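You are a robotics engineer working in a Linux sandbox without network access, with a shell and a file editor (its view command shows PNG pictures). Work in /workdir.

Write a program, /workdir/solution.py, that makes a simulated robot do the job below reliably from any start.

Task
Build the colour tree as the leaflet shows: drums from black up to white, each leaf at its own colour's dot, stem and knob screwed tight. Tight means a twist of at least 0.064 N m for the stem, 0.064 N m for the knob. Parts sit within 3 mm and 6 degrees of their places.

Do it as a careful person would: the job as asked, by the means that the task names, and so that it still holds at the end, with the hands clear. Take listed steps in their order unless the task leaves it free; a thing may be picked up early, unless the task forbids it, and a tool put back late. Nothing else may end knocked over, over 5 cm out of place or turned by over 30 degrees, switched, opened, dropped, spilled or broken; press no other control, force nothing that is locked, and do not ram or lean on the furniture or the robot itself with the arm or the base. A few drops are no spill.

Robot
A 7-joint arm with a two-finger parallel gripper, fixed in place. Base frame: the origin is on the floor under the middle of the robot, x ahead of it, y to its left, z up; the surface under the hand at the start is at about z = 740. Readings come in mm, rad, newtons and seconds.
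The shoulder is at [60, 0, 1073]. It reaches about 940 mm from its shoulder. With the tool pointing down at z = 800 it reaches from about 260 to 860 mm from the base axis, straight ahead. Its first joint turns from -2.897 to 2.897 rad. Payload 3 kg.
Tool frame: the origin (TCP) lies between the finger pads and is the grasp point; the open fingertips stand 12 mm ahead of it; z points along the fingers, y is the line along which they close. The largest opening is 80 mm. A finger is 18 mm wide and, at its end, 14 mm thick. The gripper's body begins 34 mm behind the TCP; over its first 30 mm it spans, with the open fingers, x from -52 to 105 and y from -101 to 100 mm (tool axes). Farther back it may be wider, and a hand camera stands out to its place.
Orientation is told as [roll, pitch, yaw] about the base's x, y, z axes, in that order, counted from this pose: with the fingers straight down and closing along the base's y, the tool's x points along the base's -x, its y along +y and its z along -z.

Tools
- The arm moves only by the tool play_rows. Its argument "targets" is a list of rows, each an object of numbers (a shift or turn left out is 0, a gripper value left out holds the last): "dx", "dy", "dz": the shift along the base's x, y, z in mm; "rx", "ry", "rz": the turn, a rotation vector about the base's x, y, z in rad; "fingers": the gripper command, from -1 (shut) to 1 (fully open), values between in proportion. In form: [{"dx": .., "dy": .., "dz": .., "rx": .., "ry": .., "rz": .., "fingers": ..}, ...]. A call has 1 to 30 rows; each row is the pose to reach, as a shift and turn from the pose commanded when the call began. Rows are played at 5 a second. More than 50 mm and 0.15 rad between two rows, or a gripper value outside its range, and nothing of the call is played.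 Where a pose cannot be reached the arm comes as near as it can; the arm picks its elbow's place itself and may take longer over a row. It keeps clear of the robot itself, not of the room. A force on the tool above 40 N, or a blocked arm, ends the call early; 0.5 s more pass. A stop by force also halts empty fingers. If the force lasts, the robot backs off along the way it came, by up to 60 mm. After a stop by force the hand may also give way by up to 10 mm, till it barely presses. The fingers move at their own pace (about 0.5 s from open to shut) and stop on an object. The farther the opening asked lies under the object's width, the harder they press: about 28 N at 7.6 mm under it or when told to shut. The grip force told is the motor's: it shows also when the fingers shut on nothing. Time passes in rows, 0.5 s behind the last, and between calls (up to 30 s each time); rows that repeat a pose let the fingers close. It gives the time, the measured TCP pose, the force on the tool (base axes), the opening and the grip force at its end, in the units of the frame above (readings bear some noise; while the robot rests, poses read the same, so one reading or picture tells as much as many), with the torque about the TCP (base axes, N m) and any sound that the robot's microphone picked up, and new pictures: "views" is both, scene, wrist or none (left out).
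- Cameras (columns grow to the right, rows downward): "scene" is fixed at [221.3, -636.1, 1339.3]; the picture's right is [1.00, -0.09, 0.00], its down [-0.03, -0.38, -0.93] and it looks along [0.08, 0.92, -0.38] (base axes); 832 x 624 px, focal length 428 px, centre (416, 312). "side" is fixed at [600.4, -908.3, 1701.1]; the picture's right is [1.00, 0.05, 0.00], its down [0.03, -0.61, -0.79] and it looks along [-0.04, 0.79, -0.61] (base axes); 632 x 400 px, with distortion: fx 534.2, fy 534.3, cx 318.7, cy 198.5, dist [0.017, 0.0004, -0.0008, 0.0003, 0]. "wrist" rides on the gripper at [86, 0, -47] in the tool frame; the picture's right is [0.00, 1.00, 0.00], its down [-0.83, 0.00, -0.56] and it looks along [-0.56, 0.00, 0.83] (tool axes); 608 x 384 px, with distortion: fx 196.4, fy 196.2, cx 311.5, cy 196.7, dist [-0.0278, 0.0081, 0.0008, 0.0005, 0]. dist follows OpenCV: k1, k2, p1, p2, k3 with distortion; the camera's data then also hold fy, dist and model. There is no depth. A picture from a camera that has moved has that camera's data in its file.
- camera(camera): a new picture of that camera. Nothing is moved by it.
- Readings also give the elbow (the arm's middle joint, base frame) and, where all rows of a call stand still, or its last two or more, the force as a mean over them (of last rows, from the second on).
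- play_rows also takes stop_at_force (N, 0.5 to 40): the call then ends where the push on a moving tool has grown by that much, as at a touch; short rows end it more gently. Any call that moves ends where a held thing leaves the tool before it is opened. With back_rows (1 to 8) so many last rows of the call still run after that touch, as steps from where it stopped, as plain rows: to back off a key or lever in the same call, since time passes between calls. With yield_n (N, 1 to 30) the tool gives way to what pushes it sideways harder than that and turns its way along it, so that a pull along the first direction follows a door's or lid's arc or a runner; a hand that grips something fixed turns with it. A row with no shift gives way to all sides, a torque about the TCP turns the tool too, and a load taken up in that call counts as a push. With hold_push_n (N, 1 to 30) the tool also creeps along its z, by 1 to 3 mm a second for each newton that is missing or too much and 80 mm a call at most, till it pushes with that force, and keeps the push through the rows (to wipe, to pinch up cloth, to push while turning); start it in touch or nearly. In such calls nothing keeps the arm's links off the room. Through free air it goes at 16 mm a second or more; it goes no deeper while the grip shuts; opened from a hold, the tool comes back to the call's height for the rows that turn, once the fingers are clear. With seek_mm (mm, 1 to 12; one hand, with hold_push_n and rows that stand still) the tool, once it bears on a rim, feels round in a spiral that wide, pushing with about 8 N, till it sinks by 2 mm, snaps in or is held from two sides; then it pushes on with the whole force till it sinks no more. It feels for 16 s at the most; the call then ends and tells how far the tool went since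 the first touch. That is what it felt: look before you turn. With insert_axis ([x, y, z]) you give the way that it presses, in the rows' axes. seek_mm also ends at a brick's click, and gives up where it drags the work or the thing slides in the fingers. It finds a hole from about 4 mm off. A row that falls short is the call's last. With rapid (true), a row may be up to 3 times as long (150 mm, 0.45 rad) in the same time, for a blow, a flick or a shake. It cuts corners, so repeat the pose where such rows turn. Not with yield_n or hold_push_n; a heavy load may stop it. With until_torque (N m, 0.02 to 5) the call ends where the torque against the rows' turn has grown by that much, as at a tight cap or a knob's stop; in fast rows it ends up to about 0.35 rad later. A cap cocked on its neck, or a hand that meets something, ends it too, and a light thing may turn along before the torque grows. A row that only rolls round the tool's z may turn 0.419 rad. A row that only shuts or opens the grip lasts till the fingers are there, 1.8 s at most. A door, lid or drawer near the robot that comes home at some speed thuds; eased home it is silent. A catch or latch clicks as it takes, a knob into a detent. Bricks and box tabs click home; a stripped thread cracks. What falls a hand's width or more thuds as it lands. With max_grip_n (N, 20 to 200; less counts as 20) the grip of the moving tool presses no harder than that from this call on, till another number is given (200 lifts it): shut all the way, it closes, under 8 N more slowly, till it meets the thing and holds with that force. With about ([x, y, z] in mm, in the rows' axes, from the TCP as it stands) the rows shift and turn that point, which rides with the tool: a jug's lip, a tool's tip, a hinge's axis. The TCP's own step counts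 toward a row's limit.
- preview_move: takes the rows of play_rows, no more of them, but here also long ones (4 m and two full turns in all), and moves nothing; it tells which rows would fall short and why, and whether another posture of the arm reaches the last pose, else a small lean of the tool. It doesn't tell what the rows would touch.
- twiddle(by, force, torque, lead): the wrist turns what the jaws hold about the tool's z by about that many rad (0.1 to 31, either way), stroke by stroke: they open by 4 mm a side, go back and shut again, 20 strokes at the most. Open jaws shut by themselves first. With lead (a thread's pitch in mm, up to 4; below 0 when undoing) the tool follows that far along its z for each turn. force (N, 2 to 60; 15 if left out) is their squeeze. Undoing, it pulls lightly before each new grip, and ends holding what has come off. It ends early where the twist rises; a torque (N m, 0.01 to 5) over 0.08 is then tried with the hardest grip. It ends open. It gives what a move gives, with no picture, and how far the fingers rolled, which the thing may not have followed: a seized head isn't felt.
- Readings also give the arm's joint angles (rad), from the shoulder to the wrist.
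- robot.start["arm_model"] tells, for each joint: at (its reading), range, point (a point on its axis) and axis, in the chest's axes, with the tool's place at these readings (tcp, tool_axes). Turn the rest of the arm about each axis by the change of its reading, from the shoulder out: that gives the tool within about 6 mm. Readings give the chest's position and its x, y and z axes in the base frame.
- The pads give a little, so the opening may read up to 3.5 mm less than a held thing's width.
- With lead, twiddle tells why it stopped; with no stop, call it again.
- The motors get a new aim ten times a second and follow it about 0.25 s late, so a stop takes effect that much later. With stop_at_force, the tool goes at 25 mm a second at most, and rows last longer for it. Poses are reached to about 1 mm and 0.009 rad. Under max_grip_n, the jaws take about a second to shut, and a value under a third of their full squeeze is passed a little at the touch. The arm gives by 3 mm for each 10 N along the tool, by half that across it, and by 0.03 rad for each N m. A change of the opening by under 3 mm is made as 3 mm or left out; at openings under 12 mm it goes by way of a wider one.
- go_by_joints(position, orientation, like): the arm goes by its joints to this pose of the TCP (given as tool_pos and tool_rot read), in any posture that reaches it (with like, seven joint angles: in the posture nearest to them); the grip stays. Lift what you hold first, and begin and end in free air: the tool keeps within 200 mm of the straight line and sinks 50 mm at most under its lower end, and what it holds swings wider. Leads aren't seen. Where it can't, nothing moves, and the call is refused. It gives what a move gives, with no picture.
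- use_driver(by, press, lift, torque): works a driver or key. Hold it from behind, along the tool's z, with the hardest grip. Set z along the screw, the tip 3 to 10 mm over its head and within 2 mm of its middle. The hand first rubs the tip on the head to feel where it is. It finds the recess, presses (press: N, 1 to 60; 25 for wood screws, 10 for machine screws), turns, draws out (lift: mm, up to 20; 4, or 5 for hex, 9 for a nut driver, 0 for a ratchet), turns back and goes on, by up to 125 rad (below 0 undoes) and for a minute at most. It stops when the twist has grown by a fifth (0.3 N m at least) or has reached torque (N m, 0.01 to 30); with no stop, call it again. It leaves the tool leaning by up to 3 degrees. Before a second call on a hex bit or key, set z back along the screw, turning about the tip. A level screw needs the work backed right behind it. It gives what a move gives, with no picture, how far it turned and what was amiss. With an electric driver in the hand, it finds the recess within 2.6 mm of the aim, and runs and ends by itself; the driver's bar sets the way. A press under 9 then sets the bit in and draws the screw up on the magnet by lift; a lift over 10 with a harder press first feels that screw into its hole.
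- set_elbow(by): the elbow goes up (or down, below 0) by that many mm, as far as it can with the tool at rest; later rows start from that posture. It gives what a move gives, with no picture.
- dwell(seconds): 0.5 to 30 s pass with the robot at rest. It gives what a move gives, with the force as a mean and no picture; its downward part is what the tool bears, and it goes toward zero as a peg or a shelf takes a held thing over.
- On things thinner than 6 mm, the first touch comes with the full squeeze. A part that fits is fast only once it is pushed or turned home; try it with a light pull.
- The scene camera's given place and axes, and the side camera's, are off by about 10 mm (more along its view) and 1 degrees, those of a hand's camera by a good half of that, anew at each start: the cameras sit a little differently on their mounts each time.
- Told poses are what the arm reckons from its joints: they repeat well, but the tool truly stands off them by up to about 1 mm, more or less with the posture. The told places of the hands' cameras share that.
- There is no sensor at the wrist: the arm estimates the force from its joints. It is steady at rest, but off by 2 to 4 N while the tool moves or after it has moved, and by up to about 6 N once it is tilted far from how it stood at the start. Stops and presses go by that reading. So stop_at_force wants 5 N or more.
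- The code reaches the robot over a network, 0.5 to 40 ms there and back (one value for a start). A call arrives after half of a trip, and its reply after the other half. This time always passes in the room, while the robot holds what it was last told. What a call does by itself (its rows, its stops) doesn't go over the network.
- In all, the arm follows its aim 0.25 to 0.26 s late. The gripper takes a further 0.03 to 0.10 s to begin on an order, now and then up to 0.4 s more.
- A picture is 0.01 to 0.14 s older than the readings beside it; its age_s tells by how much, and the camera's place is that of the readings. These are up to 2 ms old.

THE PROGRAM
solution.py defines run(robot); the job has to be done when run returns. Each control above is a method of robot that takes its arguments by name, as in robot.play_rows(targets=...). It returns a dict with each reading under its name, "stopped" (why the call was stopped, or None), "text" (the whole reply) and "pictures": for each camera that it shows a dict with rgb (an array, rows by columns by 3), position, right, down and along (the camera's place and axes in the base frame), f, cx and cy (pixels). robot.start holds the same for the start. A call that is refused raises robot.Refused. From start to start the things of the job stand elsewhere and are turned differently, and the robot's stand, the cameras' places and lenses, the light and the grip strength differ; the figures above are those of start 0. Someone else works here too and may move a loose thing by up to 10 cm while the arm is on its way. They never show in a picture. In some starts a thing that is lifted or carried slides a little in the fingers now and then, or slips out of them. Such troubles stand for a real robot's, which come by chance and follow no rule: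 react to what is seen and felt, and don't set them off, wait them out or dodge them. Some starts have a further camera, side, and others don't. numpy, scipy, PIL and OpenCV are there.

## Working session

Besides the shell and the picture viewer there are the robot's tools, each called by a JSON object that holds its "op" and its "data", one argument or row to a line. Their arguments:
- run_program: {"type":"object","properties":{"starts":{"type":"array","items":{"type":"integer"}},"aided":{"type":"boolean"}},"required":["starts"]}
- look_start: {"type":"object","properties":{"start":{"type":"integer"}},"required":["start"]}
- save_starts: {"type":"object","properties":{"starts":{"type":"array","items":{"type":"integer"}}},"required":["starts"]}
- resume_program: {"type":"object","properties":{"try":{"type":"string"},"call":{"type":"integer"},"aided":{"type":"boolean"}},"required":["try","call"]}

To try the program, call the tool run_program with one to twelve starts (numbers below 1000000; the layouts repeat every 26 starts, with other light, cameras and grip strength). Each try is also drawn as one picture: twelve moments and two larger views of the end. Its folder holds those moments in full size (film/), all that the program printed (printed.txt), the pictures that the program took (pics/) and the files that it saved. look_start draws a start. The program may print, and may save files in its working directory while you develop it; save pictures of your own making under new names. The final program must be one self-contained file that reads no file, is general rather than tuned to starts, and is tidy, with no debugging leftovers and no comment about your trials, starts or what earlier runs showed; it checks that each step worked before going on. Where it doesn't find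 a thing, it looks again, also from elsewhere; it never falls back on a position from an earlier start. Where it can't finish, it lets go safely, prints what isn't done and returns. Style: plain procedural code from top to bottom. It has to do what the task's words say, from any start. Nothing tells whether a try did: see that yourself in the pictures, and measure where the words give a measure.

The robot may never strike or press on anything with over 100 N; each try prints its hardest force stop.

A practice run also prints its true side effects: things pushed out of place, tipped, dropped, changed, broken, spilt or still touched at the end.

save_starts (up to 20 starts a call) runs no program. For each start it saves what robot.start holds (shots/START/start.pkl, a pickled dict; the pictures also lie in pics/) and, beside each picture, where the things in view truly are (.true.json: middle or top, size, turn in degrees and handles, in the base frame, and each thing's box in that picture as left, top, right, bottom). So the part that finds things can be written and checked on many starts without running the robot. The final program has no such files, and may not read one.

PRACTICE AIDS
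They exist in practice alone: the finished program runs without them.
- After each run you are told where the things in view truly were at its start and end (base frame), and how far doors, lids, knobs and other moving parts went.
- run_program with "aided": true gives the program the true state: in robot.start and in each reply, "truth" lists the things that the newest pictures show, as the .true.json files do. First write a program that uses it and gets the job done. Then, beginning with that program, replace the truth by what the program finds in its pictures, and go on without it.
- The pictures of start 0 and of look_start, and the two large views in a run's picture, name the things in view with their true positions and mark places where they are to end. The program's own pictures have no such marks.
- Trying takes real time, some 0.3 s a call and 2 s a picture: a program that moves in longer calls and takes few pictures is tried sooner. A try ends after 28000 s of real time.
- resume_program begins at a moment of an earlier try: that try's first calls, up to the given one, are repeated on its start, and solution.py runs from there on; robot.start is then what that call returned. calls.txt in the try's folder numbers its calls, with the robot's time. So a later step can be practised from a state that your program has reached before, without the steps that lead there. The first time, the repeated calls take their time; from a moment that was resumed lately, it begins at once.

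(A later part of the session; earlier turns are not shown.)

```bash
cd /workdir && cat src/60_room.py src/70_rounds.py
```

```text
# ---------------------------------------------------------------- what stands where

def place_of(name):
    """Where a leaf belongs in the base."""
    angle = job.base[2] + DOT_ANGLES[list(DOTS).index(name)]
    return np.array([*(job.base[:2] + SLOT_START * heading(angle)[:2]), angle])


def grip_point(leaf, z=RACK_FLOOR + LEAF_GRIP):
    return at_height(leaf, z) + GRIP_OUT * heading(leaf[2])


def rack_of(name):
    """The names of the leaves that came in the same rack, with their slots counted from this one."""
    numbers = {other: slots_apart(job.home[name], job.home[other]) for other in job.home}
    return {other: number for other, number in numbers.items() if number is not None}


def disc(middle, radius):
    return np.concatenate([middle + r * heading(np.arange(0, 2 * np.pi, 5 / r)) for r in np.arange(radius, 1, -6)])


def obstacles(but=()):
    """Points on the tops of all that stands on the table, but the named things."""
    points = [disc(at_height(job.base, BASE_TOP), BASE_RADIUS + 2), job.leaflet]
    for name, foot in job.parts.items():
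        if name not in but and (name not in job.done or name == 'stem'):
            points += [disc(foot + height * UP, radius) for radius, height in SHAPES[KINDS[name]] + CIRCLES[KINDS[name]]]
    if 'stem' not in but:
        points.append(disc(at_height(job.base if 'stem' in job.done else job.parts['stem'], STEM_TIP), 5.5))
        points.append(disc(at_height(job.base, BASE_TOP + DRUM_HEIGHT * len(set(DRUMS) & set(job.done))), 20))
    for name, slot in job.slots.items():
        if name not in but or 'rack' not in but:
            points += [at_height(rack_slot(slot, side), RACK_TOP) + np.linspace(-8, 76, 15)[:, None] * heading(slot[2])
                       for side in np.linspace(-0.5, 0.5, 7)]
        if name in job.done or name not in but:
            pose = leaf_pose(place_of(name), SLOT_FLOOR) if name in job.done else leaf_pose(slot, RACK_FLOOR)
            points += [placed(pose, [(x, y, top) for x in np.arange(right, left - 1, -CELL / 4) for y in (-2, 2)])
                       for left, _, right, top in leaf_boxes(name)[:4]]
    return np.concatenate(points)


def room_without(but):
    """The obstacles as solid columns, in a form that tells the distance to the nearest."""
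    tops = obstacles(but)
    layers = [tops - depth * UP for depth in np.arange(0, 150, 6)]
    return cKDTree(np.concatenate([layer[layer[:, 2] > TABLE] for layer in layers]))


def clearances(room, places, tools, opening):
    """For each pose, the least gaps that the fingers and the rest of the hand leave to the room."""
    fingers = [(x, side * (opening / 2 + out), z, radius) for side in (-1, 1) for x, out, z, radius in FINGER]
    balls = np.array([*fingers, *HAND], float)
    middles = np.asarray(places)[:, None] + balls[:, :3] @ np.swapaxes(tools, 1, 2)
    gaps = np.minimum(room.query(middles, distance_upper_bound=100)[0], 100) - balls[:, 3]
    body = np.minimum(gaps, middles[..., 2] - balls[:, 3] - TABLE)
    return gaps[:, :len(fingers)].min(1), body[:, len(fingers):].min(1)


def roomiest_attitude(p, opening, but, pitches, blocked=()):
    """The attitude in which the hand reaches p with most room round it, upright if that will do, and that room."""
    options = np.array([(azimuth(p) + turn, pitch, 0) for pitch in pitches for turn in np.arange(-22, 26) * np.pi / 24])
    fingers, body = clearances(room_without(but), [p] * len(options), tool_axes(options), opening)
    gaps = np.minimum(fingers + 6, body)
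    spare = np.minimum(spare_reach(p, options), spare_reach(at_height(p, CLEAR), options))
    spare = np.minimum(spare, SPARE + 100 * spare_bend(p, tool_axes(options)))
    yaw, pitch = options.T[:2]
    merit = (np.minimum(gaps, 18) + 3 * np.minimum(spare - SPARE, 0) - 12 * np.abs(pitch) - 3 * (pitch != 0)
             - np.abs(wrap(yaw - azimuth(p) - 0.4)) - 25 * sum(np.abs(wrap(yaw - other[0])) < 0.2 for other in blocked))
    best = merit.argmax()
    trace('attitude', options[best], gaps[best], spare[best])
    return within_wrist_range(options[best], p), min(gaps[best], spare[best])


def take_stock(views=(), but=None):
    """Looks over the table and notes where the parts that are still needed stand."""
    views = list(views) + survey()
    names = [name for name in KINDS if name not in job.done or name == 'stem']
    job.parts.update(find_round_parts(views, names))
    names = [name for name in LEAVES if name not in job.done and name != but]
    leaves = find_leaves(views, names) if names else {}
    job.home = {**leaves, **job.home}
    for name, leaf in leaves.items():
        move_rack(name, leaf)
    job.slots.update(leaves)
    job.views, job.leaflet = views, find_leaflet(views)
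    trace('stock', job.parts, job.slots)


# ---------------------------------------------------------------- handling the round parts

def holding(width):
    return max(width - 4, 1) < job.opening < width + 3.5


def sight_round(name, view, reach):
    """Corrects a round part's place from a close view; tells whether it is there."""
    foot, score = fit_round([view], job.parts[name], KINDS[name], reach)
    foot, score = fit_round([view], foot, KINDS[name], 2.4)
    trace('sight', name, foot, foot - job.parts[name], score)
    if score > 0.14:
        job.parts[name] = foot
    return score > 0.14


def pick_round(name):
    """Takes a round part off the table; job.held is then its foot in the tool's frame."""
    height, width = GRIPS[KINDS[name]]
    pitches, blocked = [0.0] if name == 'stem' else np.arange(-9, 10) * 0.09, []
    for _ in range(5):
        if name not in job.parts:
            take_stock()
            continue
        attitude, gap = roomiest_attitude(job.parts[name] + height * UP, width + 11, [name], pitches, blocked)
        view = look_from(at_height(job.parts[name], CLEAR), attitude, clear=CLEAR, opening=80)
        there = sight_round(name, view, 9.0)
        if there:
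            above = job.parts[name] + (height + 36) * UP
            move(above, attitude, step=30, rest=2, opening=width + 22, picture=True)
            there = sight_round(name, snapshot(), 4.0)
        if not there:
            take_stock()
            continue
        grip = job.parts[name] + (height + 4 * abs(attitude[1])) * UP
        move(grip + 26 * UP, attitude, opening=width + 11)
        if move(grip, attitude, step=5, rest=2, stop_at_force=8):
            blocked.append(attitude)
            continue
        set_fingers(0)
        job.held, job.taken = (job.parts[name] - job.tcp) @ job.tool * [1, 0, 1], (job.tcp, attitude)
        trace('held', name, job.held, job.opening)
        if not holding(width):
            let_go(width + 22)
            take_stock()
            continue
        move(job.tcp + 25 * UP, attitude, step=8)
        move(at_height(job.tcp, HIGH - 40 if name == 'stem' else CLEAR), attitude)
        if job.opening > 1:
            return
        take_stock()
    raise Stuck(f'the {name} could not be picked up')


def check_base(view):
    """Makes sure of the base's pose, and looks for it anew if it isn't where it was."""
    if update_base(view):
        return True
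    score, base = search_base(view, job.base, 150, job.base[2])
    if score > 1.2:
        job.base, base = base, job.base
        if update_base(view):
            return True
        job.base = base
    return False


def over_middle(z, attitude, x=0.0, y=0.0, tilt=0.0):
    """The tool's pose that has the held part's foot at height z, so far off the base's middle."""
    along, across = heading(attitude[0]), heading(attitude[0] + np.pi / 2)
    tool = turned(-tilt * along) @ tool_axes(attitude)
    return at_height(job.base, z) + x * along + y * across - tool @ job.held, tool


def foot_in_hand():
    return job.tcp + job.tool @ job.held


def sight_held_round(name, view):
    """Measures how far along the finger pads the foot of a round part lies."""
    foot = view.tcp + view.tool @ job.held
    if name == 'stem':
        seen, score = fit_stem_end(view, foot)
    else:
        seen, score = fit_round([view], fit_round([view], foot, KINDS[name], 6.0)[0], KINDS[name], 1.6)
    trace('in hand', name, (seen - view.tcp) @ view.tool, job.held, score)
    back = np.cross(view.tool[:, 1], -UP)
    shift = (seen - foot) @ back
    if KINDS[name] in ('drum', 'crown'):  # with their sides hidden they look a little too far off
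        shift += 1.3 - np.clip((shift + 1.3) / 2, -1, 1)
    if score > 0.1:
        job.held = job.held + shift * back @ view.tool


def thread_on(name, rim, through, bottom):
    """Lowers the held part onto the base's axis from above rim, to bottom at most.

    The part first touches rim off its middle, which tells whether it has slid in the fingers.
    It is on once its foot gets below the height through. Where it bears on an edge before that,
    it is tilted and swept across till its low side catches, and then righted.
    """
    width, way = GRIPS[KINDS[name]][1], 1 if name == 'stem' else -1
    attitude = roomiest_attitude(over_middle(bottom, job.attitude)[0], width + 12, [name, 'stem'], [job.taken[1][1]])[0]
    if travel(over_middle(rim + 22, attitude)[0], attitude, max(job.tcp[2], CLEAR + 10)):
        return False
    for x in (0, 0, 1.5, -1.5, 3, -3):
        go(over_middle(rim + 20, attitude), step=10, rest=2, picture=True)
        if not holding(width):
            return False
        view = snapshot()
        check_base(view)
        go(over_middle(rim + 16, attitude, 0, 10), step=10)
        if go(over_middle(rim - 6, attitude, 0, 10), step=4, stop_at_force=6) and holding(width):
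            trace('slid', name, foot_in_hand()[2] - rim)
            job.held = job.held + (rim - foot_in_hand()[2]) * UP @ job.tool
        go(over_middle(rim + 4, attitude, 0, 10), step=5)
        sight_held_round(name, view)
        go(over_middle(rim + 4, attitude, x), step=5, rest=1)
        for sweep in range(3):
            go(over_middle(bottom, attitude, x), step=3, stop_at_force=6)
            z = foot_in_hand()[2]
            trace('felt', name, x, z, job.reply['ft_force'], bool(job.reply['stopped']))
            if z < through or not holding(width):
                return holding(width)
            if sweep < 2:
                play([over_middle(z + up, attitude, x, way * y, tilt) for y, up, tilt in SWEEP])
    return False


def let_go(opening):
    set_fingers(opening)
    move(job.tcp + 20 * UP, step=10)
    move(at_height(job.tcp, max(CLEAR, job.tcp[2])))


def screw_tight(name):
    """Turns the held part till it bears the tightening twist."""
    for _ in range(5):
        note(job.robot.twiddle(by=31, force=20, torque=TWIST, lead=1.0))
        brief('twiddle')
        if 'rose to the torque' in job.reply['text']:
            return True
    raise Stuck(f'the {name} turns without getting tight')


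def set_down_nearer(name):
    """Stands the held part on the freest spot near the robot."""
    spots = level_grid(at_height(job.base, TABLE), 300, 10.0).reshape(-1, 3)
    spots = spots[np.abs(np.linalg.norm((spots - SHOULDER)[:, :2], axis=1) - 560) < 150]
    gaps = np.linalg.norm((spots[:, None] - obstacles([name]))[..., :2], axis=2).min(1)
    gaps[np.linalg.norm(spots - at_height(job.base, TABLE), axis=1) < BASE_RADIUS] = 0
    gaps[covered(job.views, spots) > 0.4] = 0
    spot = spots[np.argmax(np.minimum(gaps, 110) - 0.05 * np.linalg.norm(spots - job.parts[name], axis=1))]
    attitude = roomiest_attitude(spot - job.tool @ job.held, 50, [name], [job.taken[1][1]])[0]
    p = spot - tool_axes(attitude) @ job.held
    travel(p + 15 * UP, attitude, CLEAR)
    move(p - 4 * UP, attitude, step=3, stop_at_force=6)
    job.parts[name] = at_height(job.tcp + job.tool @ job.held, TABLE)
    let_go(job.opening + 20)


def fit_stem(name):
    pick_round('stem')
    job.held[2] -= 8
    return thread_on('stem', BASE_TOP, BASE_TOP - 5, BASE_TOP - 12) and screw_tight('stem')


def fit_drum(name):
    pick_round(name)
    return thread_on(name, STEM_TIP, STEM_SHOULDER - 8, STEM_TIP - 48)


def fit_crown(name):
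    pick_round('crown')
    return thread_on('crown', STEM_TIP, STACK_TOP + 4, STACK_TOP - 3)


def fit_knob(name):
    pick_round('knob')
    if job.taken[1][1]:
        set_down_nearer('knob')
        pick_round('knob')
    return thread_on('knob', STEM_TIP, STEM_TIP - 2, STEM_SHOULDER) and screw_tight('knob')
```

```bash
cd /workdir && cat src/80_planting.py src/90_main.py dev/dbg.py
```

```text
# ---------------------------------------------------------------- handling the leaves

def facing(leaf):
    """The attitude in which the camera looks at a leaf's stepped edge."""
    return within_wrist_range((leaf[2] + np.pi, 0, 0), grip_point(leaf))


def sight_leaf(name):
    """Corrects a leaf's place from above it; tells whether it is there."""
    leaf = job.slots[name]
    for _ in range(3):
        view = look_from(grip_point(leaf) + 51 * UP, facing(leaf), clear=CLEAR, opening=30)
        pose, sides = fit_leaf(view, name, leaf_pose(leaf, RACK_FLOOR))
        leaf, before = standing(pose), leaf
        trace('leaf', name, leaf, leaf - before, sides, colour_name(view, name, pose, LEAVES))
        if sides < 0.3 or colour_name(view, name, pose, rack_of(name)) != name:
            return False
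        if apart(leaf, before) < 4 and abs(wrap(leaf[2] - before[2])) < 0.04:
            job.slots[name] = leaf
            return True
    return False


def grip_standing_leaf(leaf, floor, opening):
    """Shuts the fingers on a standing leaf's faces; job.held is then its pose in the tool's frame."""
    p = grip_point(leaf, floor + LEAF_GRIP)
    move(p + 32 * UP, facing(leaf), opening=opening)
    if not move(p, facing(leaf), step=5, rest=2, stop_at_force=8):
        set_fingers(0)
        job.held = ((leaf_pose(leaf, floor)[0] - job.tcp) @ job.tool * [1, 0, 1], np.diag([1.0, -1.0, -1.0]))
        job.taken = job.tcp, job.attitude
        if holding(2 * LEAF_HALF):
            return True
    let_go(opening)
    return False


def grip_leaf(name):
    return sight_leaf(name) and grip_standing_leaf(job.slots[name], RACK_FLOOR, 17)


def lift_leaf(width=2 * LEAF_HALF):
    """Lifts the gripped leaf clear of its neighbours; tells whether it is still held."""
    move(job.aim[0] + 28 * UP, step=8)
    move(drawn_in(job.tcp + 120 * UP, job.attitude), step=20)
    return job.opening > max(1, width - 5)


def move_rack(name, leaf):
    """Notes that the named leaf has that pose now, and that its rack has gone with it."""
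    job.slots.update({other: rack_slot(leaf, number) for other, number in rack_of(name).items()})


def rack_paths(start, plans, pivots):
    """Poses of a gripped leaf's middle as it turns its rack about pivots and drives it, by turns."""
    poses = [np.tile(start, (len(plans), 1))]
    for stage in range(3):
        turn, share, drive = plans[:, 3 * stage:3 * stage + 3].T
        x, y, angle = poses[-1].T
        pivot = pivots * np.clip(share, 0, 1)
        for t in (0.25, 0.5, 0.75, 1):
            new = angle + t * turn
            poses.append(np.stack([x + pivot * (np.sin(new) - np.sin(angle)),
                                   y + pivot * (np.cos(angle) - np.cos(new)), new], 1))
        x, y, angle = poses[-1].T
        poses += [np.stack([x - t * drive * np.sin(angle), y + t * drive * np.cos(angle), angle], 1)
                  for t in (1 / 3, 2 / 3, 1)]
    return np.stack(poses, 1)


def plan_steering(handle):
    """A way to slide a rack by one of its leaves, so that all in it are in reach, near its home."""
    rack = rack_of(handle)
    middle = RACK_PITCH * (min(rack.values()) + max(rack.values())) / 2
    start, home = ([*grip_point(leaf)[:2], leaf[2]] for leaf in (job.slots[handle], job.home[handle]))
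    left = RACK_PITCH * np.array([number for name, number in rack.items() if name not in job.done])
    points = np.unique(np.round(obstacles([*rack, 'rack']) / [8, 8, 1]) * [8, 8, 1], axis=0)
    points = points[(np.linalg.norm(points[:, :2] - start[:2], axis=1) < 300) & (points[:, 2] < STACK_TOP - 30)]
    weights = np.where(points[:, 2] < BASE_TOP - 1, 1.0, 6.0)

    def cost(plans):
        paths = rack_paths(start, plans, middle)
        places, along, across = paths * [1, 1, 0], heading(paths[..., 2]), heading(paths[..., 2] + np.pi / 2)
        centres = places + middle * across
        gaps = np.maximum(np.abs(along @ points.T - np.sum(centres * along, 2)[..., None]) - 44,
                          np.abs(across @ points.T - np.sum(centres * across, 2)[..., None]) - 96)
        contact = (np.maximum(5 - gaps, 0) * weights).max(2)
        reach = np.linalg.norm((places - SHOULDER)[..., :2], axis=2).max(1)
        ends = np.linalg.norm((places[:, -1:] + left[:, None] * across[:, -1:] - SHOULDER)[..., :2], axis=2).max(1)
        away = np.linalg.norm(centres[:, -1] - at_height(home, 0) - middle * heading(home[2] + np.pi / 2), axis=1)
        length = np.linalg.norm(np.diff(paths, axis=1) * [1, 1, 95], axis=2).sum(1)
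        return (contact.max(1) + contact.mean(1) + 5 * np.maximum(reach - 790, 0) + 5 * np.maximum(ends - 776, 0)
                + 0.3 * np.hypot(away, 95 * wrap(paths[:, -1, 2] - home[2])) + 0.04 * length)

    spread = np.tile([0.5, 0.6, 50], 3)
    plans = np.tile([0, 0.5, 0], 3) + np.random.default_rng(1).normal(size=(1500, 9)) * spread
    plan = evolve(cost, plans, 0.45 * spread, 27)
    trace('plan', handle, plan, cost(plan[None]))
    return rack_paths(start, plan[None], middle)[0]


def steer_rack(handle):
    """Slides a rack over the table by one of its leaves."""
    if not grip_leaf(handle):
        return False
    z, yaw, angle = job.aim[0][2], facing(job.slots[handle])[0], job.slots[handle][2]
    for x, y, new in plan_steering(handle)[1:]:
        if move(np.array([x, y, z]), (yaw + new - angle, 0, 0), step=6, swing=0.05, stop_at_force=15):
            break
    angle = job.attitude[0] + np.pi
    move_rack(handle, np.array([*(job.tcp - GRIP_OUT * heading(angle))[:2], angle]))
    let_go(17)
    return True


def pick_leaf(name):
    """Draws a leaf out of its rack. A rack out of reach is first slid nearer, and later back."""
    def spare(other):
        return spare_reach(grip_point(job.slots[other]), facing(job.slots[other]))

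    returned = False
    for _ in range(6):
        if name not in job.slots:
            take_stock()
            continue
        mates = [other for other in rack_of(name) if other not in job.done]
        astray = apart(job.slots[name], job.home[name]) > 20 or abs(wrap(job.slots[name][2] - job.home[name][2])) > 0.2
        if spare(name) < SPARE:
            going = steer_rack(max(mates, key=spare))
        elif mates == [name] and astray and not returned:
            going = returned = steer_rack(name)
        elif grip_leaf(name) and lift_leaf():
            return
        else:
            going = False
        if not going:
            before = job.slots[name]
            take_stock(but=name)
            if apart(before, job.slots[name]) < 15 and recover_leaf(name):
                return
    raise Stuck(f'the {name} leaf could not be picked up')


def leaf_in_hand():
    return job.tcp + job.tool @ job.held[0], job.tool @ job.held[1]


def over_slot(name, height, outward=0.0, sideways=0.0, tilt=0.0):
    """The tool's pose that has the held leaf's corner so far from the outer end of its slot's mouth."""
    corner, axes = leaf_pose(place_of(name), BASE_TOP + height, tilt)
    tool = axes @ job.held[1].T
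    return corner + outward * heading(place_of(name)[2]) + sideways * axes[:, 1] - tool @ job.held[0], tool


def corner_depth():
    return BASE_TOP - leaf_in_hand()[0][2]


def steepest_tilt(name):
    """How far the held leaf can be tilted outward over its slot within the arm's reach."""
    for tilt in (0.15, 0.12):
        p, tool = over_slot(name, 5, 5, 0, tilt)
        if spare_reach(p, attitude_of(tool)) > 15:
            return tilt
    return 0.09


def feel_corner(name):
    """Touches the base beside the slot with the held leaf's corner, in case it has slid in the fingers."""
    tilt = steepest_tilt(name)
    if go(over_slot(name, 70, 12, 8), step=30) or go(over_slot(name, 24, 5, 8, tilt), step=15, swing=0.05):
        return False
    if not go(over_slot(name, -8, 5, 8, tilt), step=4, stop_at_force=6) or not holding(2 * LEAF_HALF):
        return False
    trace('slid', name, -corner_depth())
    job.held = (job.held[0] + corner_depth() * UP @ job.tool, job.held[1])
    return not go(over_slot(name, 4, 5, 8, tilt), step=4)


def slip_into_slot(name, sweep, inset):
    """Sweeps the tilted leaf's corner across its slot till it drops in, then rights the leaf and seats it."""
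    tilt = steepest_tilt(name)
    go(over_slot(name, 3, -inset, 0, tilt), step=4, rest=1)
    zigzag = zip(np.linspace(0.5, -2.5, 13), np.sin(np.arange(13) * np.pi / 4) * sweep)
    play([over_slot(name, height, -inset, side, tilt) for height, side in zigzag])
    play([over_slot(name, height, -inset, 0, tilt) for height in (-3.5, -4.5, -5.5, -6.5)], stop_at_force=6)
    trace('probe', name, corner_depth(), job.reply['ft_force'])
    if corner_depth() < 4.5:
        return False
    play([over_slot(name, -6, 1.2, 0, t) for t in np.r_[tilt, np.linspace(tilt, 0, 8)]]
         + [over_slot(name, height, 0.5) for height in (-8, -10, -12, -14, -16, -17)], stop_at_force=8)
    trace('seat', name, corner_depth(), job.reply['ft_force'], job.attitude[1:])
    return corner_depth() > 12 and holding(2 * LEAF_HALF)


def fit_leaf_in_base(name):
    pick_leaf(name)
    for sweep, inset in ((2, 1.8), (2.5, 1.8), (3, 4), (3.5, 0)):
        p, tool = over_slot(name, 175, 12, 8)
        attitude = attitude_of(tool)
        if travel(drawn_in(p, attitude), attitude, p[2], picture=True) or not holding(2 * LEAF_HALF):
            return False
        check_base(snapshot())
        if feel_corner(name) and slip_into_slot(name, sweep, inset):
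            return True
        move(job.tcp + 18 * UP, step=5)
        if not holding(2 * LEAF_HALF):
            return False
        go(over_slot(name, 50, 10), step=15, swing=0.05)
    return False


# ---------------------------------------------------------------- the job

def put_back():
    """Takes a part that is still held back to where it came from, and lets go when it stands there."""
    if job.reply['grip_force'] > 5 and job.opening > 1:
        p, attitude = job.taken
        travel(p + 35 * UP, attitude, HIGH - 30)
        move(p - 2 * UP, attitude, step=3, stop_at_force=6)
        let_go(job.opening + 12)


def install(name):
    fit = {'stem': fit_stem, 'crown': fit_crown, 'knob': fit_knob}.get(name, fit_drum if name in DRUMS else fit_leaf_in_base)
    trace('=====', name, job.reply['time_s']); job.now = name; dump_state('state_%s.pkl' % name)
    for _ in range(3):
        if fit(name):
            let_go(job.opening + 10)
            job.done.append(name)
            return
        put_back()
        take_stock(but=name)
    raise Stuck(f'the {name} could not be fitted')


def run(robot):
    job.robot, job.mount = robot, np.zeros(7)
    job.parts, job.slots, job.home, job.done = {}, {}, {}, []
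    note(robot.start)
    steps = ['stem', *DRUMS, *LEAVES, 'crown', 'knob']
    try:
        take_stock(find_base())
        for name in steps:
            install(name)
            if name in ('orange', 'knob'):
                for turn in (-0.6, 0.9):
                    look_at(at_height(job.base, 840), 240, (azimuth(job.base) + turn, 0.3, 0), clear=CLEAR, opening=80)
    except (Stuck, robot.Refused) as trouble:
        print(f'Stopped: {trouble}.')
        put_back()
    move(at_height(job.tcp, max(HIGH, job.tcp[2])))
    left = [name for name in steps if name not in job.done]
    print('Not done: ' + ', '.join(left) if left else 'The colour tree is built.')


import pickle as _pk
np.set_printoptions(suppress=True, linewidth=200)
_log=open('log.txt','w')
def trace(*a):
    _log.write(' '.join(str(np.round(x,3) if isinstance(x,(np.ndarray,float,np.floating)) else x) for x in a)+'\n'); _log.flush()
_n=[0]
def keep(view):
    _n[0]+=1
    d=dict(vars(view)); d['rgb']=view.rgb.astype(np.uint8); d['truth']=job.reply.get('truth'); d['mount']=job.mount; d['base']=getattr(job,'base',None)
    _pk.dump(d,open('view%03d.pkl'%_n[0],'wb')); trace('view',_n[0])
    for t in d['truth'] or []:
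        if t['name'].replace(' colour leaf','').replace(' disc','')==getattr(job,'now',None):
            q=(np.array(t['centre'])-view.tcp)@view.tool
            if 'leaf' in t['name']: q=q+[68-t['size'][0]/2,0,66.5]
            trace('true',job.now,t['centre'],np.round(q,1),'tilt',t['tilt'],'yaw',t['yaw'],t['foot_top_z'])
def dump_state(name='state.pkl'):
    _pk.dump({k:v for k,v in vars(job).items() if k not in ('robot','reply')},open(name,'wb'))
def load_state(path,robot):
    vars(job).update(_pk.load(open(path,'rb'))); job.robot=robot; note(robot.start)
def brief(tag):
    t=[l for l in job.reply['text'].split('\n') if not l.startswith(('chest','elbow','joint','pictures','tool_rot'))]
    trace(tag,'|','; '.join(t))

def over(name,h,lat=0,rad=0):
    a=job.base[2]+DOT_ANGLES[list(DOTS).index(name)]
    p=at_height(job.base,BASE_TOP+128+h)+(SLOT_START+34+rad)*heading(a)+lat*heading(a+np.pi/2)
    return p,within_wrist_range((a+np.pi,0,0),p)
def foot(name,x=0):
    p,a=over(name,0); F=np.array([heading(a[0]+np.pi),heading(a[0]-np.pi/2),UP])
    return F@(job.tcp+job.tool@[x,0,128]-(p-128*UP))
def tr(name):
    for t in job.reply.get('truth') or []:
        if t['name'].startswith(name): return t
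def say(tag,name='light blue'):
    snapshot(); t=tr(name); print(tag, t and (t['centre'],t['tilt'],t['yaw'],t['foot_top_z']), 'open',job.opening,'tcp',job.tcp,'att',job.attitude.round(3))
    return t
def resume(robot):
    vars(job).update(_pk.loads(STATE)); job.robot=robot; note(robot.start)
```

```bash
cd /workdir && cat src/85_fallen.py
```

```text
# ---------------------------------------------------------------- picking up a fallen leaf
# A grip is the tool's pose in the leaf's frame, with the width that the fingers shut on.

def on_leaf(name, points):
    x, z = points[..., 0], points[..., 2]
    return sum((x >= left) & (x < right) & (z >= bottom) & (z < top) for left, bottom, right, top in leaf_boxes(name)) > 0


def leaf_points(name, step):
    """Points spread evenly over a leaf's middle plane."""
    x, z = np.meshgrid(np.arange(step / 2 - FOOT_LENGTH, CELL, step), np.arange(step / 2, LEAF_HEIGHT, step))
    points = np.stack([x, 0 * x, z], -1)
    return points[on_leaf(name, points)]


def leaf_rim(name):
    """Points along a leaf's outline, and the outward way at each."""
    points, ways = [], []
    for left, bottom, right, top in leaf_boxes(name):
        for x in np.arange(left + CELL / 6, right, CELL / 3):
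            points, ways = points + [(x, 0, bottom), (x, 0, top)], ways + [(0, 0, -1), (0, 0, 1)]
        for z in np.arange(bottom + 3, top, 6):
            points, ways = points + [(left, 0, z), (right, 0, z)], ways + [(-1, 0, 0), (1, 0, 0)]
    points, ways = np.array(points), np.array(ways, float)
    outer = ~on_leaf(name, points + ways)
    return points[outer], ways[outer]


def leaf_evidence(view, name):
    """For each pixel 1 where it has the leaf's colour, 0 where something may hide the leaf, else -1."""
    hue, saturation = hue_and_saturation(view.rgb)
    own = likeness(name, hue, saturation).astype(np.float32)
    other = np.max([likeness(key, hue, saturation) for key in LEAVES if key != name], 0)
    pixels = np.stack(np.meshgrid(*map(np.arange, own.shape[::-1])), -1)
    rays = np.concatenate([(pixels - view.centre) / view.focal, np.ones_like(pixels[..., :1])], -1)
    place, axes = camera_pose(view)
    seen = cv2.erode(in_sight(view, place + 300 * rays @ axes).astype(np.uint8), np.ones((3, 3)), borderValue=0)
    return blurred(seen * np.minimum(2 * own - 1 + 0.8 * other * (1 - own), 1), 0.8)


def leaf_coloured_places(views, name):
    """The places that most views show in a leaf's colour, the likeliest first."""
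    grid = level_grid(at_height(job.base, TABLE), 560, 7.0)
    grid = grid + np.arange(2, 170, 14)[:, None, None, None] * UP
    volume = np.array([blurred(layer, 2) for layer in colour_volume(views, grid, [name])[0]])
    plan = volume.max(0)
    peaks = (plan == cv2.dilate(plan, np.ones((21, 21)))) & (plan > 0.5 * plan.max())
    places = np.take_along_axis(grid, volume.argmax(0)[None, ..., None], 0)[0]
    return places[peaks][np.argsort(-plan[peaks])[:3]]


def fit_loose_leaf(views, name, middle):
    """The pose near middle in which a leaf best fits its colour in the views, and how clearly its outline shows."""
    evidence = [leaf_evidence(view, name) for view in views]
    inner, (rim, ways) = leaf_points(name, 12.0), leaf_rim(name)
    centre = inner.mean(0)

    def area_cost(trials):
        axes = turned(trials[:, 3:])
        spots = trials[:, None, :3] + (inner - centre) @ np.swapaxes(axes, 1, 2)
        total = 0.3 * np.maximum(TABLE - spots[..., 2].min(1), 0)
        for view, image in zip(views, evidence):
            ray = (view.place - trials[:, :3]) / np.linalg.norm(view.place - middle)
            size = np.abs(np.sum(ray * axes[:, :, 1], 1)) / np.linalg.norm(ray, axis=1) ** 3 + 0.06
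            total = total - size * sample(image, project(view, spots)).mean(1)
        return total

    def rim_cost(trials):
        axes = turned(trials[:, 3:])
        total = 0
        for view, image in zip(views, evidence):
            rays = (view.place - trials[:, None, :3]) @ axes + centre - rim
            edge = rim - centre - np.sign(rays[..., 1] * np.sum(rays * ways, 2))[..., None] * [0, LEAF_HALF, 0]
            inside, outside = (sample(image, project(view, trials[:, None, :3] + (edge + out * ways) @ np.swapaxes(axes, 1, 2)))
                               for out in (-1.4, 2.0))
            total = total + (outside - inside).mean(1) / len(views)
        return total

    spread = np.array([8, 8, 8, 0.2, 0.2, 0.2])
    trials = np.c_[middle + np.random.default_rng(1).normal(size=(5000, 3)) * 14, Rotation.random(5000, 1).as_rotvec()]
    first = evolve(area_cost, trials, spread, 10)
    flips = [np.r_[first[:3], turn_between(np.eye(3), turned(first[3:]) @ turned([0, angle, 0]) * [side, side, 1])]
             for angle in np.arange(4) * np.pi / 2 for side in (-1, 1)]
    fits = np.array([evolve(area_cost, np.tile(flip, (30, 1)), 0.7 * spread, 14) for flip in flips])
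    fits = np.array([evolve(rim_cost, np.tile(fit, (30, 1)), 0.2 * spread, 18) for fit in fits[np.argsort(area_cost(fits))[:2]]])
    trace('fit', -rim_cost(fits), -area_cost(fits))
    best = fits[np.argmin(rim_cost(fits) + area_cost(fits) / len(views))]
    return (best[:3] - turned(best[3:]) @ centre, turned(best[3:])), -rim_cost(best[None])[0]


def edge_grip(name, row, slant, depth=0.0, way=1):
    """A grip on both ends of a row. At no slant the fingers point at the leaf's face; they reach through it and depth more."""
    left, bottom, right, top = leaf_boxes(name)[row]
    along, closing = np.array([0, np.cos(slant), -np.sin(slant)]), np.array([way, 0.0, 0.0])
    short = max(0, 9 * abs(along[1]) + 9 * abs(along[2]) - LEAF_HALF - depth)
    pad = np.array([(left + right) / 2, -short * np.sign(along[1]), (bottom + top) / 2])
    return pad - 3 * along, np.array([np.cross(closing, along), closing, along]).T, right - left


def all_grips(name):
    """The grips on a leaf's edges and faces that the leaf itself leaves room for, with their holds from 0 to 1."""
    boxes, points = leaf_boxes(name), leaf_points(name, 1.7)
    grips = [edge_grip(name, row, slant, depth, way) for row in range(6) if boxes[row, 2] <= 0
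             for slant in np.arange(24) * np.pi / 12 for depth in (0, 3, 8) for way in (-1, 1)]
    rim = {(x, 0, z) for left, bottom, right, top in boxes for x in np.arange(left, right + 1, CELL) for z in (bottom, top)}
    grips += [(np.array(p) - back * axes[:, 2], axes, 2 * LEAF_HALF) for p in rim for back in (4, -4)
              for axes in (turned([0, angle, 0]) * [way, way, 1] for angle in np.arange(16) * np.pi / 8 for way in (-1, 1))]
    usable = []
    for p, axes, width in grips:
        x, y, z = ((points - p) @ axes).T
        past = (np.abs(x) < 11) & (z < 14) & (np.abs(y) > width / 2)
        padded = (np.abs(x) < 9) & (z < 12) & (z > -6) & (np.abs(y) > width / 2 - 2.1)
        if not past.any() and z[(x > -55) & (x < 110)].min() > -27 and padded.sum() >= (40 if width < 5 else 3):
            usable.append((p, axes, width, min(1, padded.sum() / (90 if width < 5 else 20))))
    return usable


def opening_for(width):
    return min(80, width + 12)


def ease(room, places, tools, opening):
    """For each pose, the least of the hand's gaps to the room and of the arm's spare reach."""
    gaps = [clearances(room, places - back * tools[:, :, 2], tools, opening) for back in (0, 15)]
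    tips = places[:, 2] + 12 * tools[:, 2, 2] - 9 * np.abs(tools[:, 2, 0]) - (opening / 2 + 12) * np.abs(tools[:, 2, 1])
    fingers, body = np.min(gaps, 0)
    spare = np.minimum(spare_reach(places, attitude_of(tools)) - SPARE, 100 * spare_bend(places, tools))
    return np.min([np.minimum(fingers, tips - TABLE + 4) + 2, body, spare], 0)


def best_grip(name, pose, blocked):
    """The grip on a loose leaf that has the most room and hold, or None."""
    room, weight, best = room_without([name]), leaf_points(name, 8.5).mean(0), (-np.inf, None)
    grips = [grip for grip in all_grips(name) if (pose[1] @ grip[1])[2, 2] < -0.6]
    for width in {grip[2] for grip in grips}:
        alike = [grip for grip in grips if grip[2] == width]
        p, axes, _, hold = map(np.array, zip(*alike))
        places, tools = placed(pose, p), pose[1] @ axes
        gaps = ease(room, places, tools, opening_for(width))
        merit = np.minimum(gaps, 8) + 5 * hold - 6 * tools[:, 2, 2] - 0.04 * np.linalg.norm(p - weight, axis=1)
        merit -= 8 * sum(np.linalg.norm(places - other, axis=1) < 12 for other in blocked)
        merit[gaps < 0] = -np.inf
        best = max(best, (merit.max(), alike[merit.argmax()]), key=lambda option: option[0])
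    trace('grip', best[0], best[1] and (best[1][0], attitude_of(pose[1] @ best[1][1]), best[1][2:]))
    return best[1]


def take_loose_leaf(pose, grip):
    """Grips a loose leaf and lifts it; job.held is then its pose in the tool's frame."""
    p, tool, width = placed(pose, grip[0]), pose[1] @ grip[1], grip[2]
    attitude = within_wrist_range(attitude_of(tool), p)
    before = p - 15 * tool[:, 2]
    stopped = travel(drawn_in(at_height(before, max(CLEAR, p[2] + 50)), attitude), attitude, opening=opening_for(width))
    stopped = stopped or move(before + 25 * UP, attitude, step=20) or move(before, attitude, step=5, stop_at_force=8)
    stopped = stopped or move(p - 4 * tool[:, 2], attitude, step=3, stop_at_force=6)
    if not stopped and move(p + 2 * tool[:, 2], attitude, step=1, rest=1, stop_at_force=5):
        move(job.tcp - 0.4 * tool[:, 2], attitude)
    trace('reached', job.tcp - p, job.reply['ft_force'])
    if np.linalg.norm(job.tcp - p) < 4:
        set_fingers(0)
        job.held, job.taken = ((pose[0] - job.tcp) @ job.tool, job.tool.T @ pose[1]), (job.tcp, attitude)
        trace('gripped', job.opening, width)
        if holding(width) and lift_leaf(width):
            return True
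    let_go(opening_for(width))
    return False


def free_spots():
    """Places on the table near the robot, with the distance from each to whatever is not bare table."""
    grid = level_grid(at_height(job.base, TABLE), 520, 5.0)
    bare = distance_transform_edt(blurred(covered(job.views, grid), 1) < 0.42) * 5
    return grid, bare


def upright_grip(name):
    """The edge grip in which a flat leaf can be stood up, for each face that may lie on top."""
    row = int(leaf_boxes(name)[0, 2] > 0)
    return {-1: edge_grip(name, row, np.pi / 4, 0, -1), 1: edge_grip(name, row, 3 * np.pi / 4, 0, 1)}


def carry_leaf_to(pose, lift):
    """Takes the held leaf to lift mm over that pose; tells whether it got there."""
    tool = pose[1] @ job.held[1].T
    p = pose[0] - tool @ job.held[0] + lift * UP
    width = job.opening
    return not travel(p + 25 * UP, attitude_of(tool)) and not go((p, tool), step=5, stop_at_force=8) and holding(width)


def lay_leaf_down(name, width):
    """Lays the held leaf flat on bare table, turned so that it can be stood up from there."""
    grid, bare = free_spots()
    room, points = room_without([name]), leaf_points(name, 4.25)
    free = np.minimum(bare, room.query(grid + 4 * UP, distance_upper_bound=200)[0])
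    free[np.abs(np.linalg.norm((grid - SHOULDER)[..., :2], axis=2) - 580) > 180] = 0
    spots = grid[::4, ::4][free[::4, ::4] > min(85, free.max() - 10)]
    spots, best = spots[::1 + len(spots) // 40], (-np.inf, None)
    for face, grip in upright_grip(name).items():
        for toward in np.arange(24) * np.pi / 12:
            flat = np.array([np.cross(face * UP, heading(toward)), face * UP, heading(toward)]).T
            shape = (points - points.mean(0)) @ flat.T + LEAF_HALF * UP
            corners, pointing = spots + shape[0] - flat @ points[0], flat @ job.held[1][2]
            again = ease(room, corners + flat @ grip[0], np.tile(flat @ grip[1], (len(spots), 1, 1)), opening_for(grip[2]))
            for steepest in (0.8, 0.35):
                lean = max(0, np.arccos(-pointing[2]) - steepest)
                hinge = shape[np.argmax(shape @ pointing)]
                turn = turned(lean * np.cross(UP, pointing) / np.hypot(pointing[0], pointing[1] + 1e-9))
                origins, tool = spots + hinge + (corners - spots - hinge) @ turn.T, turn @ flat @ job.held[1].T
                gaps = ease(room, origins - tool @ job.held[0], np.tile(tool, (len(spots), 1, 1)), opening_for(width))
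                merit = np.minimum(np.minimum(gaps, again), 6) + 0.02 * np.minimum(spare_reach(corners + flat @ grip[0], attitude_of(flat @ grip[1])), 150)
                merit += 2 * np.cos(toward - azimuth(spots.T)) - 3 * lean - 100 * (lean > 1.3)
                k = merit.argmax()
                best = max(best, (merit[k], (origins[k], turn @ flat), (corners[k], flat), gaps[k], again[k]), key=lambda option: option[0])
    trace('lay', best[0], best[1][0], attitude_of(best[1][1] @ job.held[1].T), best[3:])
    if carry_leaf_to(best[1], 6):
        move(job.tcp - 10 * UP, step=1, stop_at_force=5)
    let_go(min(80, width + 30))
    return placed(best[2], points.mean(0))


def lean_leaf_on_holder(name, width):
    """Stands the held leaf against the stem's empty holder; gives the place of its foot, or None."""
    grid, bare = free_spots()
    room, holder, options = room_without([name]), job.parts['stem'], []
    for way in np.arange(24) * np.pi / 12:
        for side in (-1, 1):
            angle, middle = way + side * np.pi / 2, holder + 24 * heading(way)
            leaf = np.array([*(middle - 34 * heading(angle))[:2], angle])
            corner, axes = leaf_pose(leaf, TABLE)
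            pose = corner, turned(-LEAN * heading(way + np.pi / 2)) @ axes
            tool = pose[1] @ job.held[1].T
            p = corner - tool @ job.held[0]
            around = middle + np.array([(x, y) for x in (-45, 45) for y in (0, 25)]) @ [heading(angle), heading(way)]
            gaps = (ease(room, p[None], tool[None], opening_for(width))[0],
                    ease(room, grip_point(leaf, TABLE + 118)[None], tool_axes([facing(leaf)]), 40)[0],
                    sample(bare.astype(np.float32), (around - grid[0, 0])[:, :2] / 5).min())
            options.append((min(*gaps, 20) - 2 * tool[:, 2] @ heading(azimuth(p)), pose, way, leaf))
    merit, (corner, axes), way, leaf = max(options, key=lambda option: option[0])
    trace('lean', merit, leaf, attitude_of(axes @ job.held[1].T))
    if carry_leaf_to((corner + 14 * heading(way), axes), 4):
        move(job.tcp - 14 * heading(way), step=2)
        move(job.tcp - 10 * UP, step=1, stop_at_force=5)
        trace('stood', leaf_in_hand()[0] - corner, job.reply['ft_force'], job.opening)
    leaf = standing(leaf_in_hand()) if holding(width) else None
    let_go(80)
    return leaf


def find_loose_leaf(name, places):
    """Looks at each place from all round till the leaf is found there; gives its pose, or None."""
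    for middle in places:
        attitudes = [(azimuth(middle) + turn, 0, 0) for turn in (3.1, 1.9, 0.7, -0.5, -1.7)]
        views = [look_from(drawn_in(at_height(middle - 90 * heading(attitude[0]), HIGH), attitude), attitude, opening=80)
                 for attitude in attitudes]
        pose, clearness = fit_loose_leaf(views, name, middle)
        trace('loose', name, placed(pose, [8.5 * max(LEAVES[name] + (4,)) - 68, 0, 66.5]), 'tilt', np.degrees(np.arccos(pose[1][2, 2])), 'yaw', np.degrees(standing(pose)[2]), clearness)
        if clearness > 0.25:
            return pose
    return None


def take_upright_leaf(leaf, floor, opening):
    travel(grip_point(leaf, floor + LEAF_GRIP + 45), facing(leaf), opening=opening)
    return grip_standing_leaf(leaf, floor, opening) and lift_leaf()


def recover_leaf(name):
    """Finds a leaf that is not in its slot of the rack, and gets it into the usual grip.

    A leaf that has fallen is laid flat on bare table, taken by its edges, stood against the
    stem's holder and taken again by its faces.
    """
    places, blocked = leaf_coloured_places(job.views, name), []
    for _ in range(8):
        pose = find_loose_leaf(name, places)
        if pose is None:
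            take_stock(but=name)
            pose = find_loose_leaf(name, leaf_coloured_places(job.views, name))
        if pose is None:
            raise Stuck(f'the {name} leaf was not found')
        points, (corner, axes) = placed(pose, leaf_points(name, 8.5)), pose
        places = [points.mean(0)]
        if axes[2, 2] > 0.996 and abs(corner[2] - RACK_FLOOR) < 4:
            if slots_apart(job.slots[name], standing(pose)) is None:
                move_rack(name, standing(pose))
            return take_upright_leaf(standing(pose), RACK_FLOOR, 22)
        grip = None
        if np.abs(points[:, 2] - TABLE - LEAF_HALF).max() < 4:
            face = int(np.sign(axes[2, 1]))
            axes = turned(np.cross(axes[:, 1], face * UP)) @ axes
            pose = at_height(places[0], TABLE + LEAF_HALF) - axes @ leaf_points(name, 8.5).mean(0), axes
            p, tool, width = grip = upright_grip(name)[face]
            gap = ease(room_without([name]), placed(pose, [p]), (axes @ tool)[None], opening_for(width))[0]
            trace('flat', gap)
            if gap < 1 or any(np.linalg.norm(placed(pose, p) - other) < 12 for other in blocked):
                grip = None
        to_stand, grip = grip is not None, grip or best_grip(name, pose, blocked)
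        if grip is None:
            raise Stuck(f'the {name} leaf lies where the hand cannot get at it')
        if not take_loose_leaf(pose, grip):
            blocked.append(placed(pose, grip[0]))
        elif not to_stand:
            places = [lay_leaf_down(name, grip[2])]
        else:
            leaf, places = lean_leaf_on_holder(name, grip[2]), [job.parts['stem']]
            if leaf is not None and take_upright_leaf(leaf, TABLE, 44):
                return True
    raise Stuck(f'the {name} leaf could not be picked up')
```

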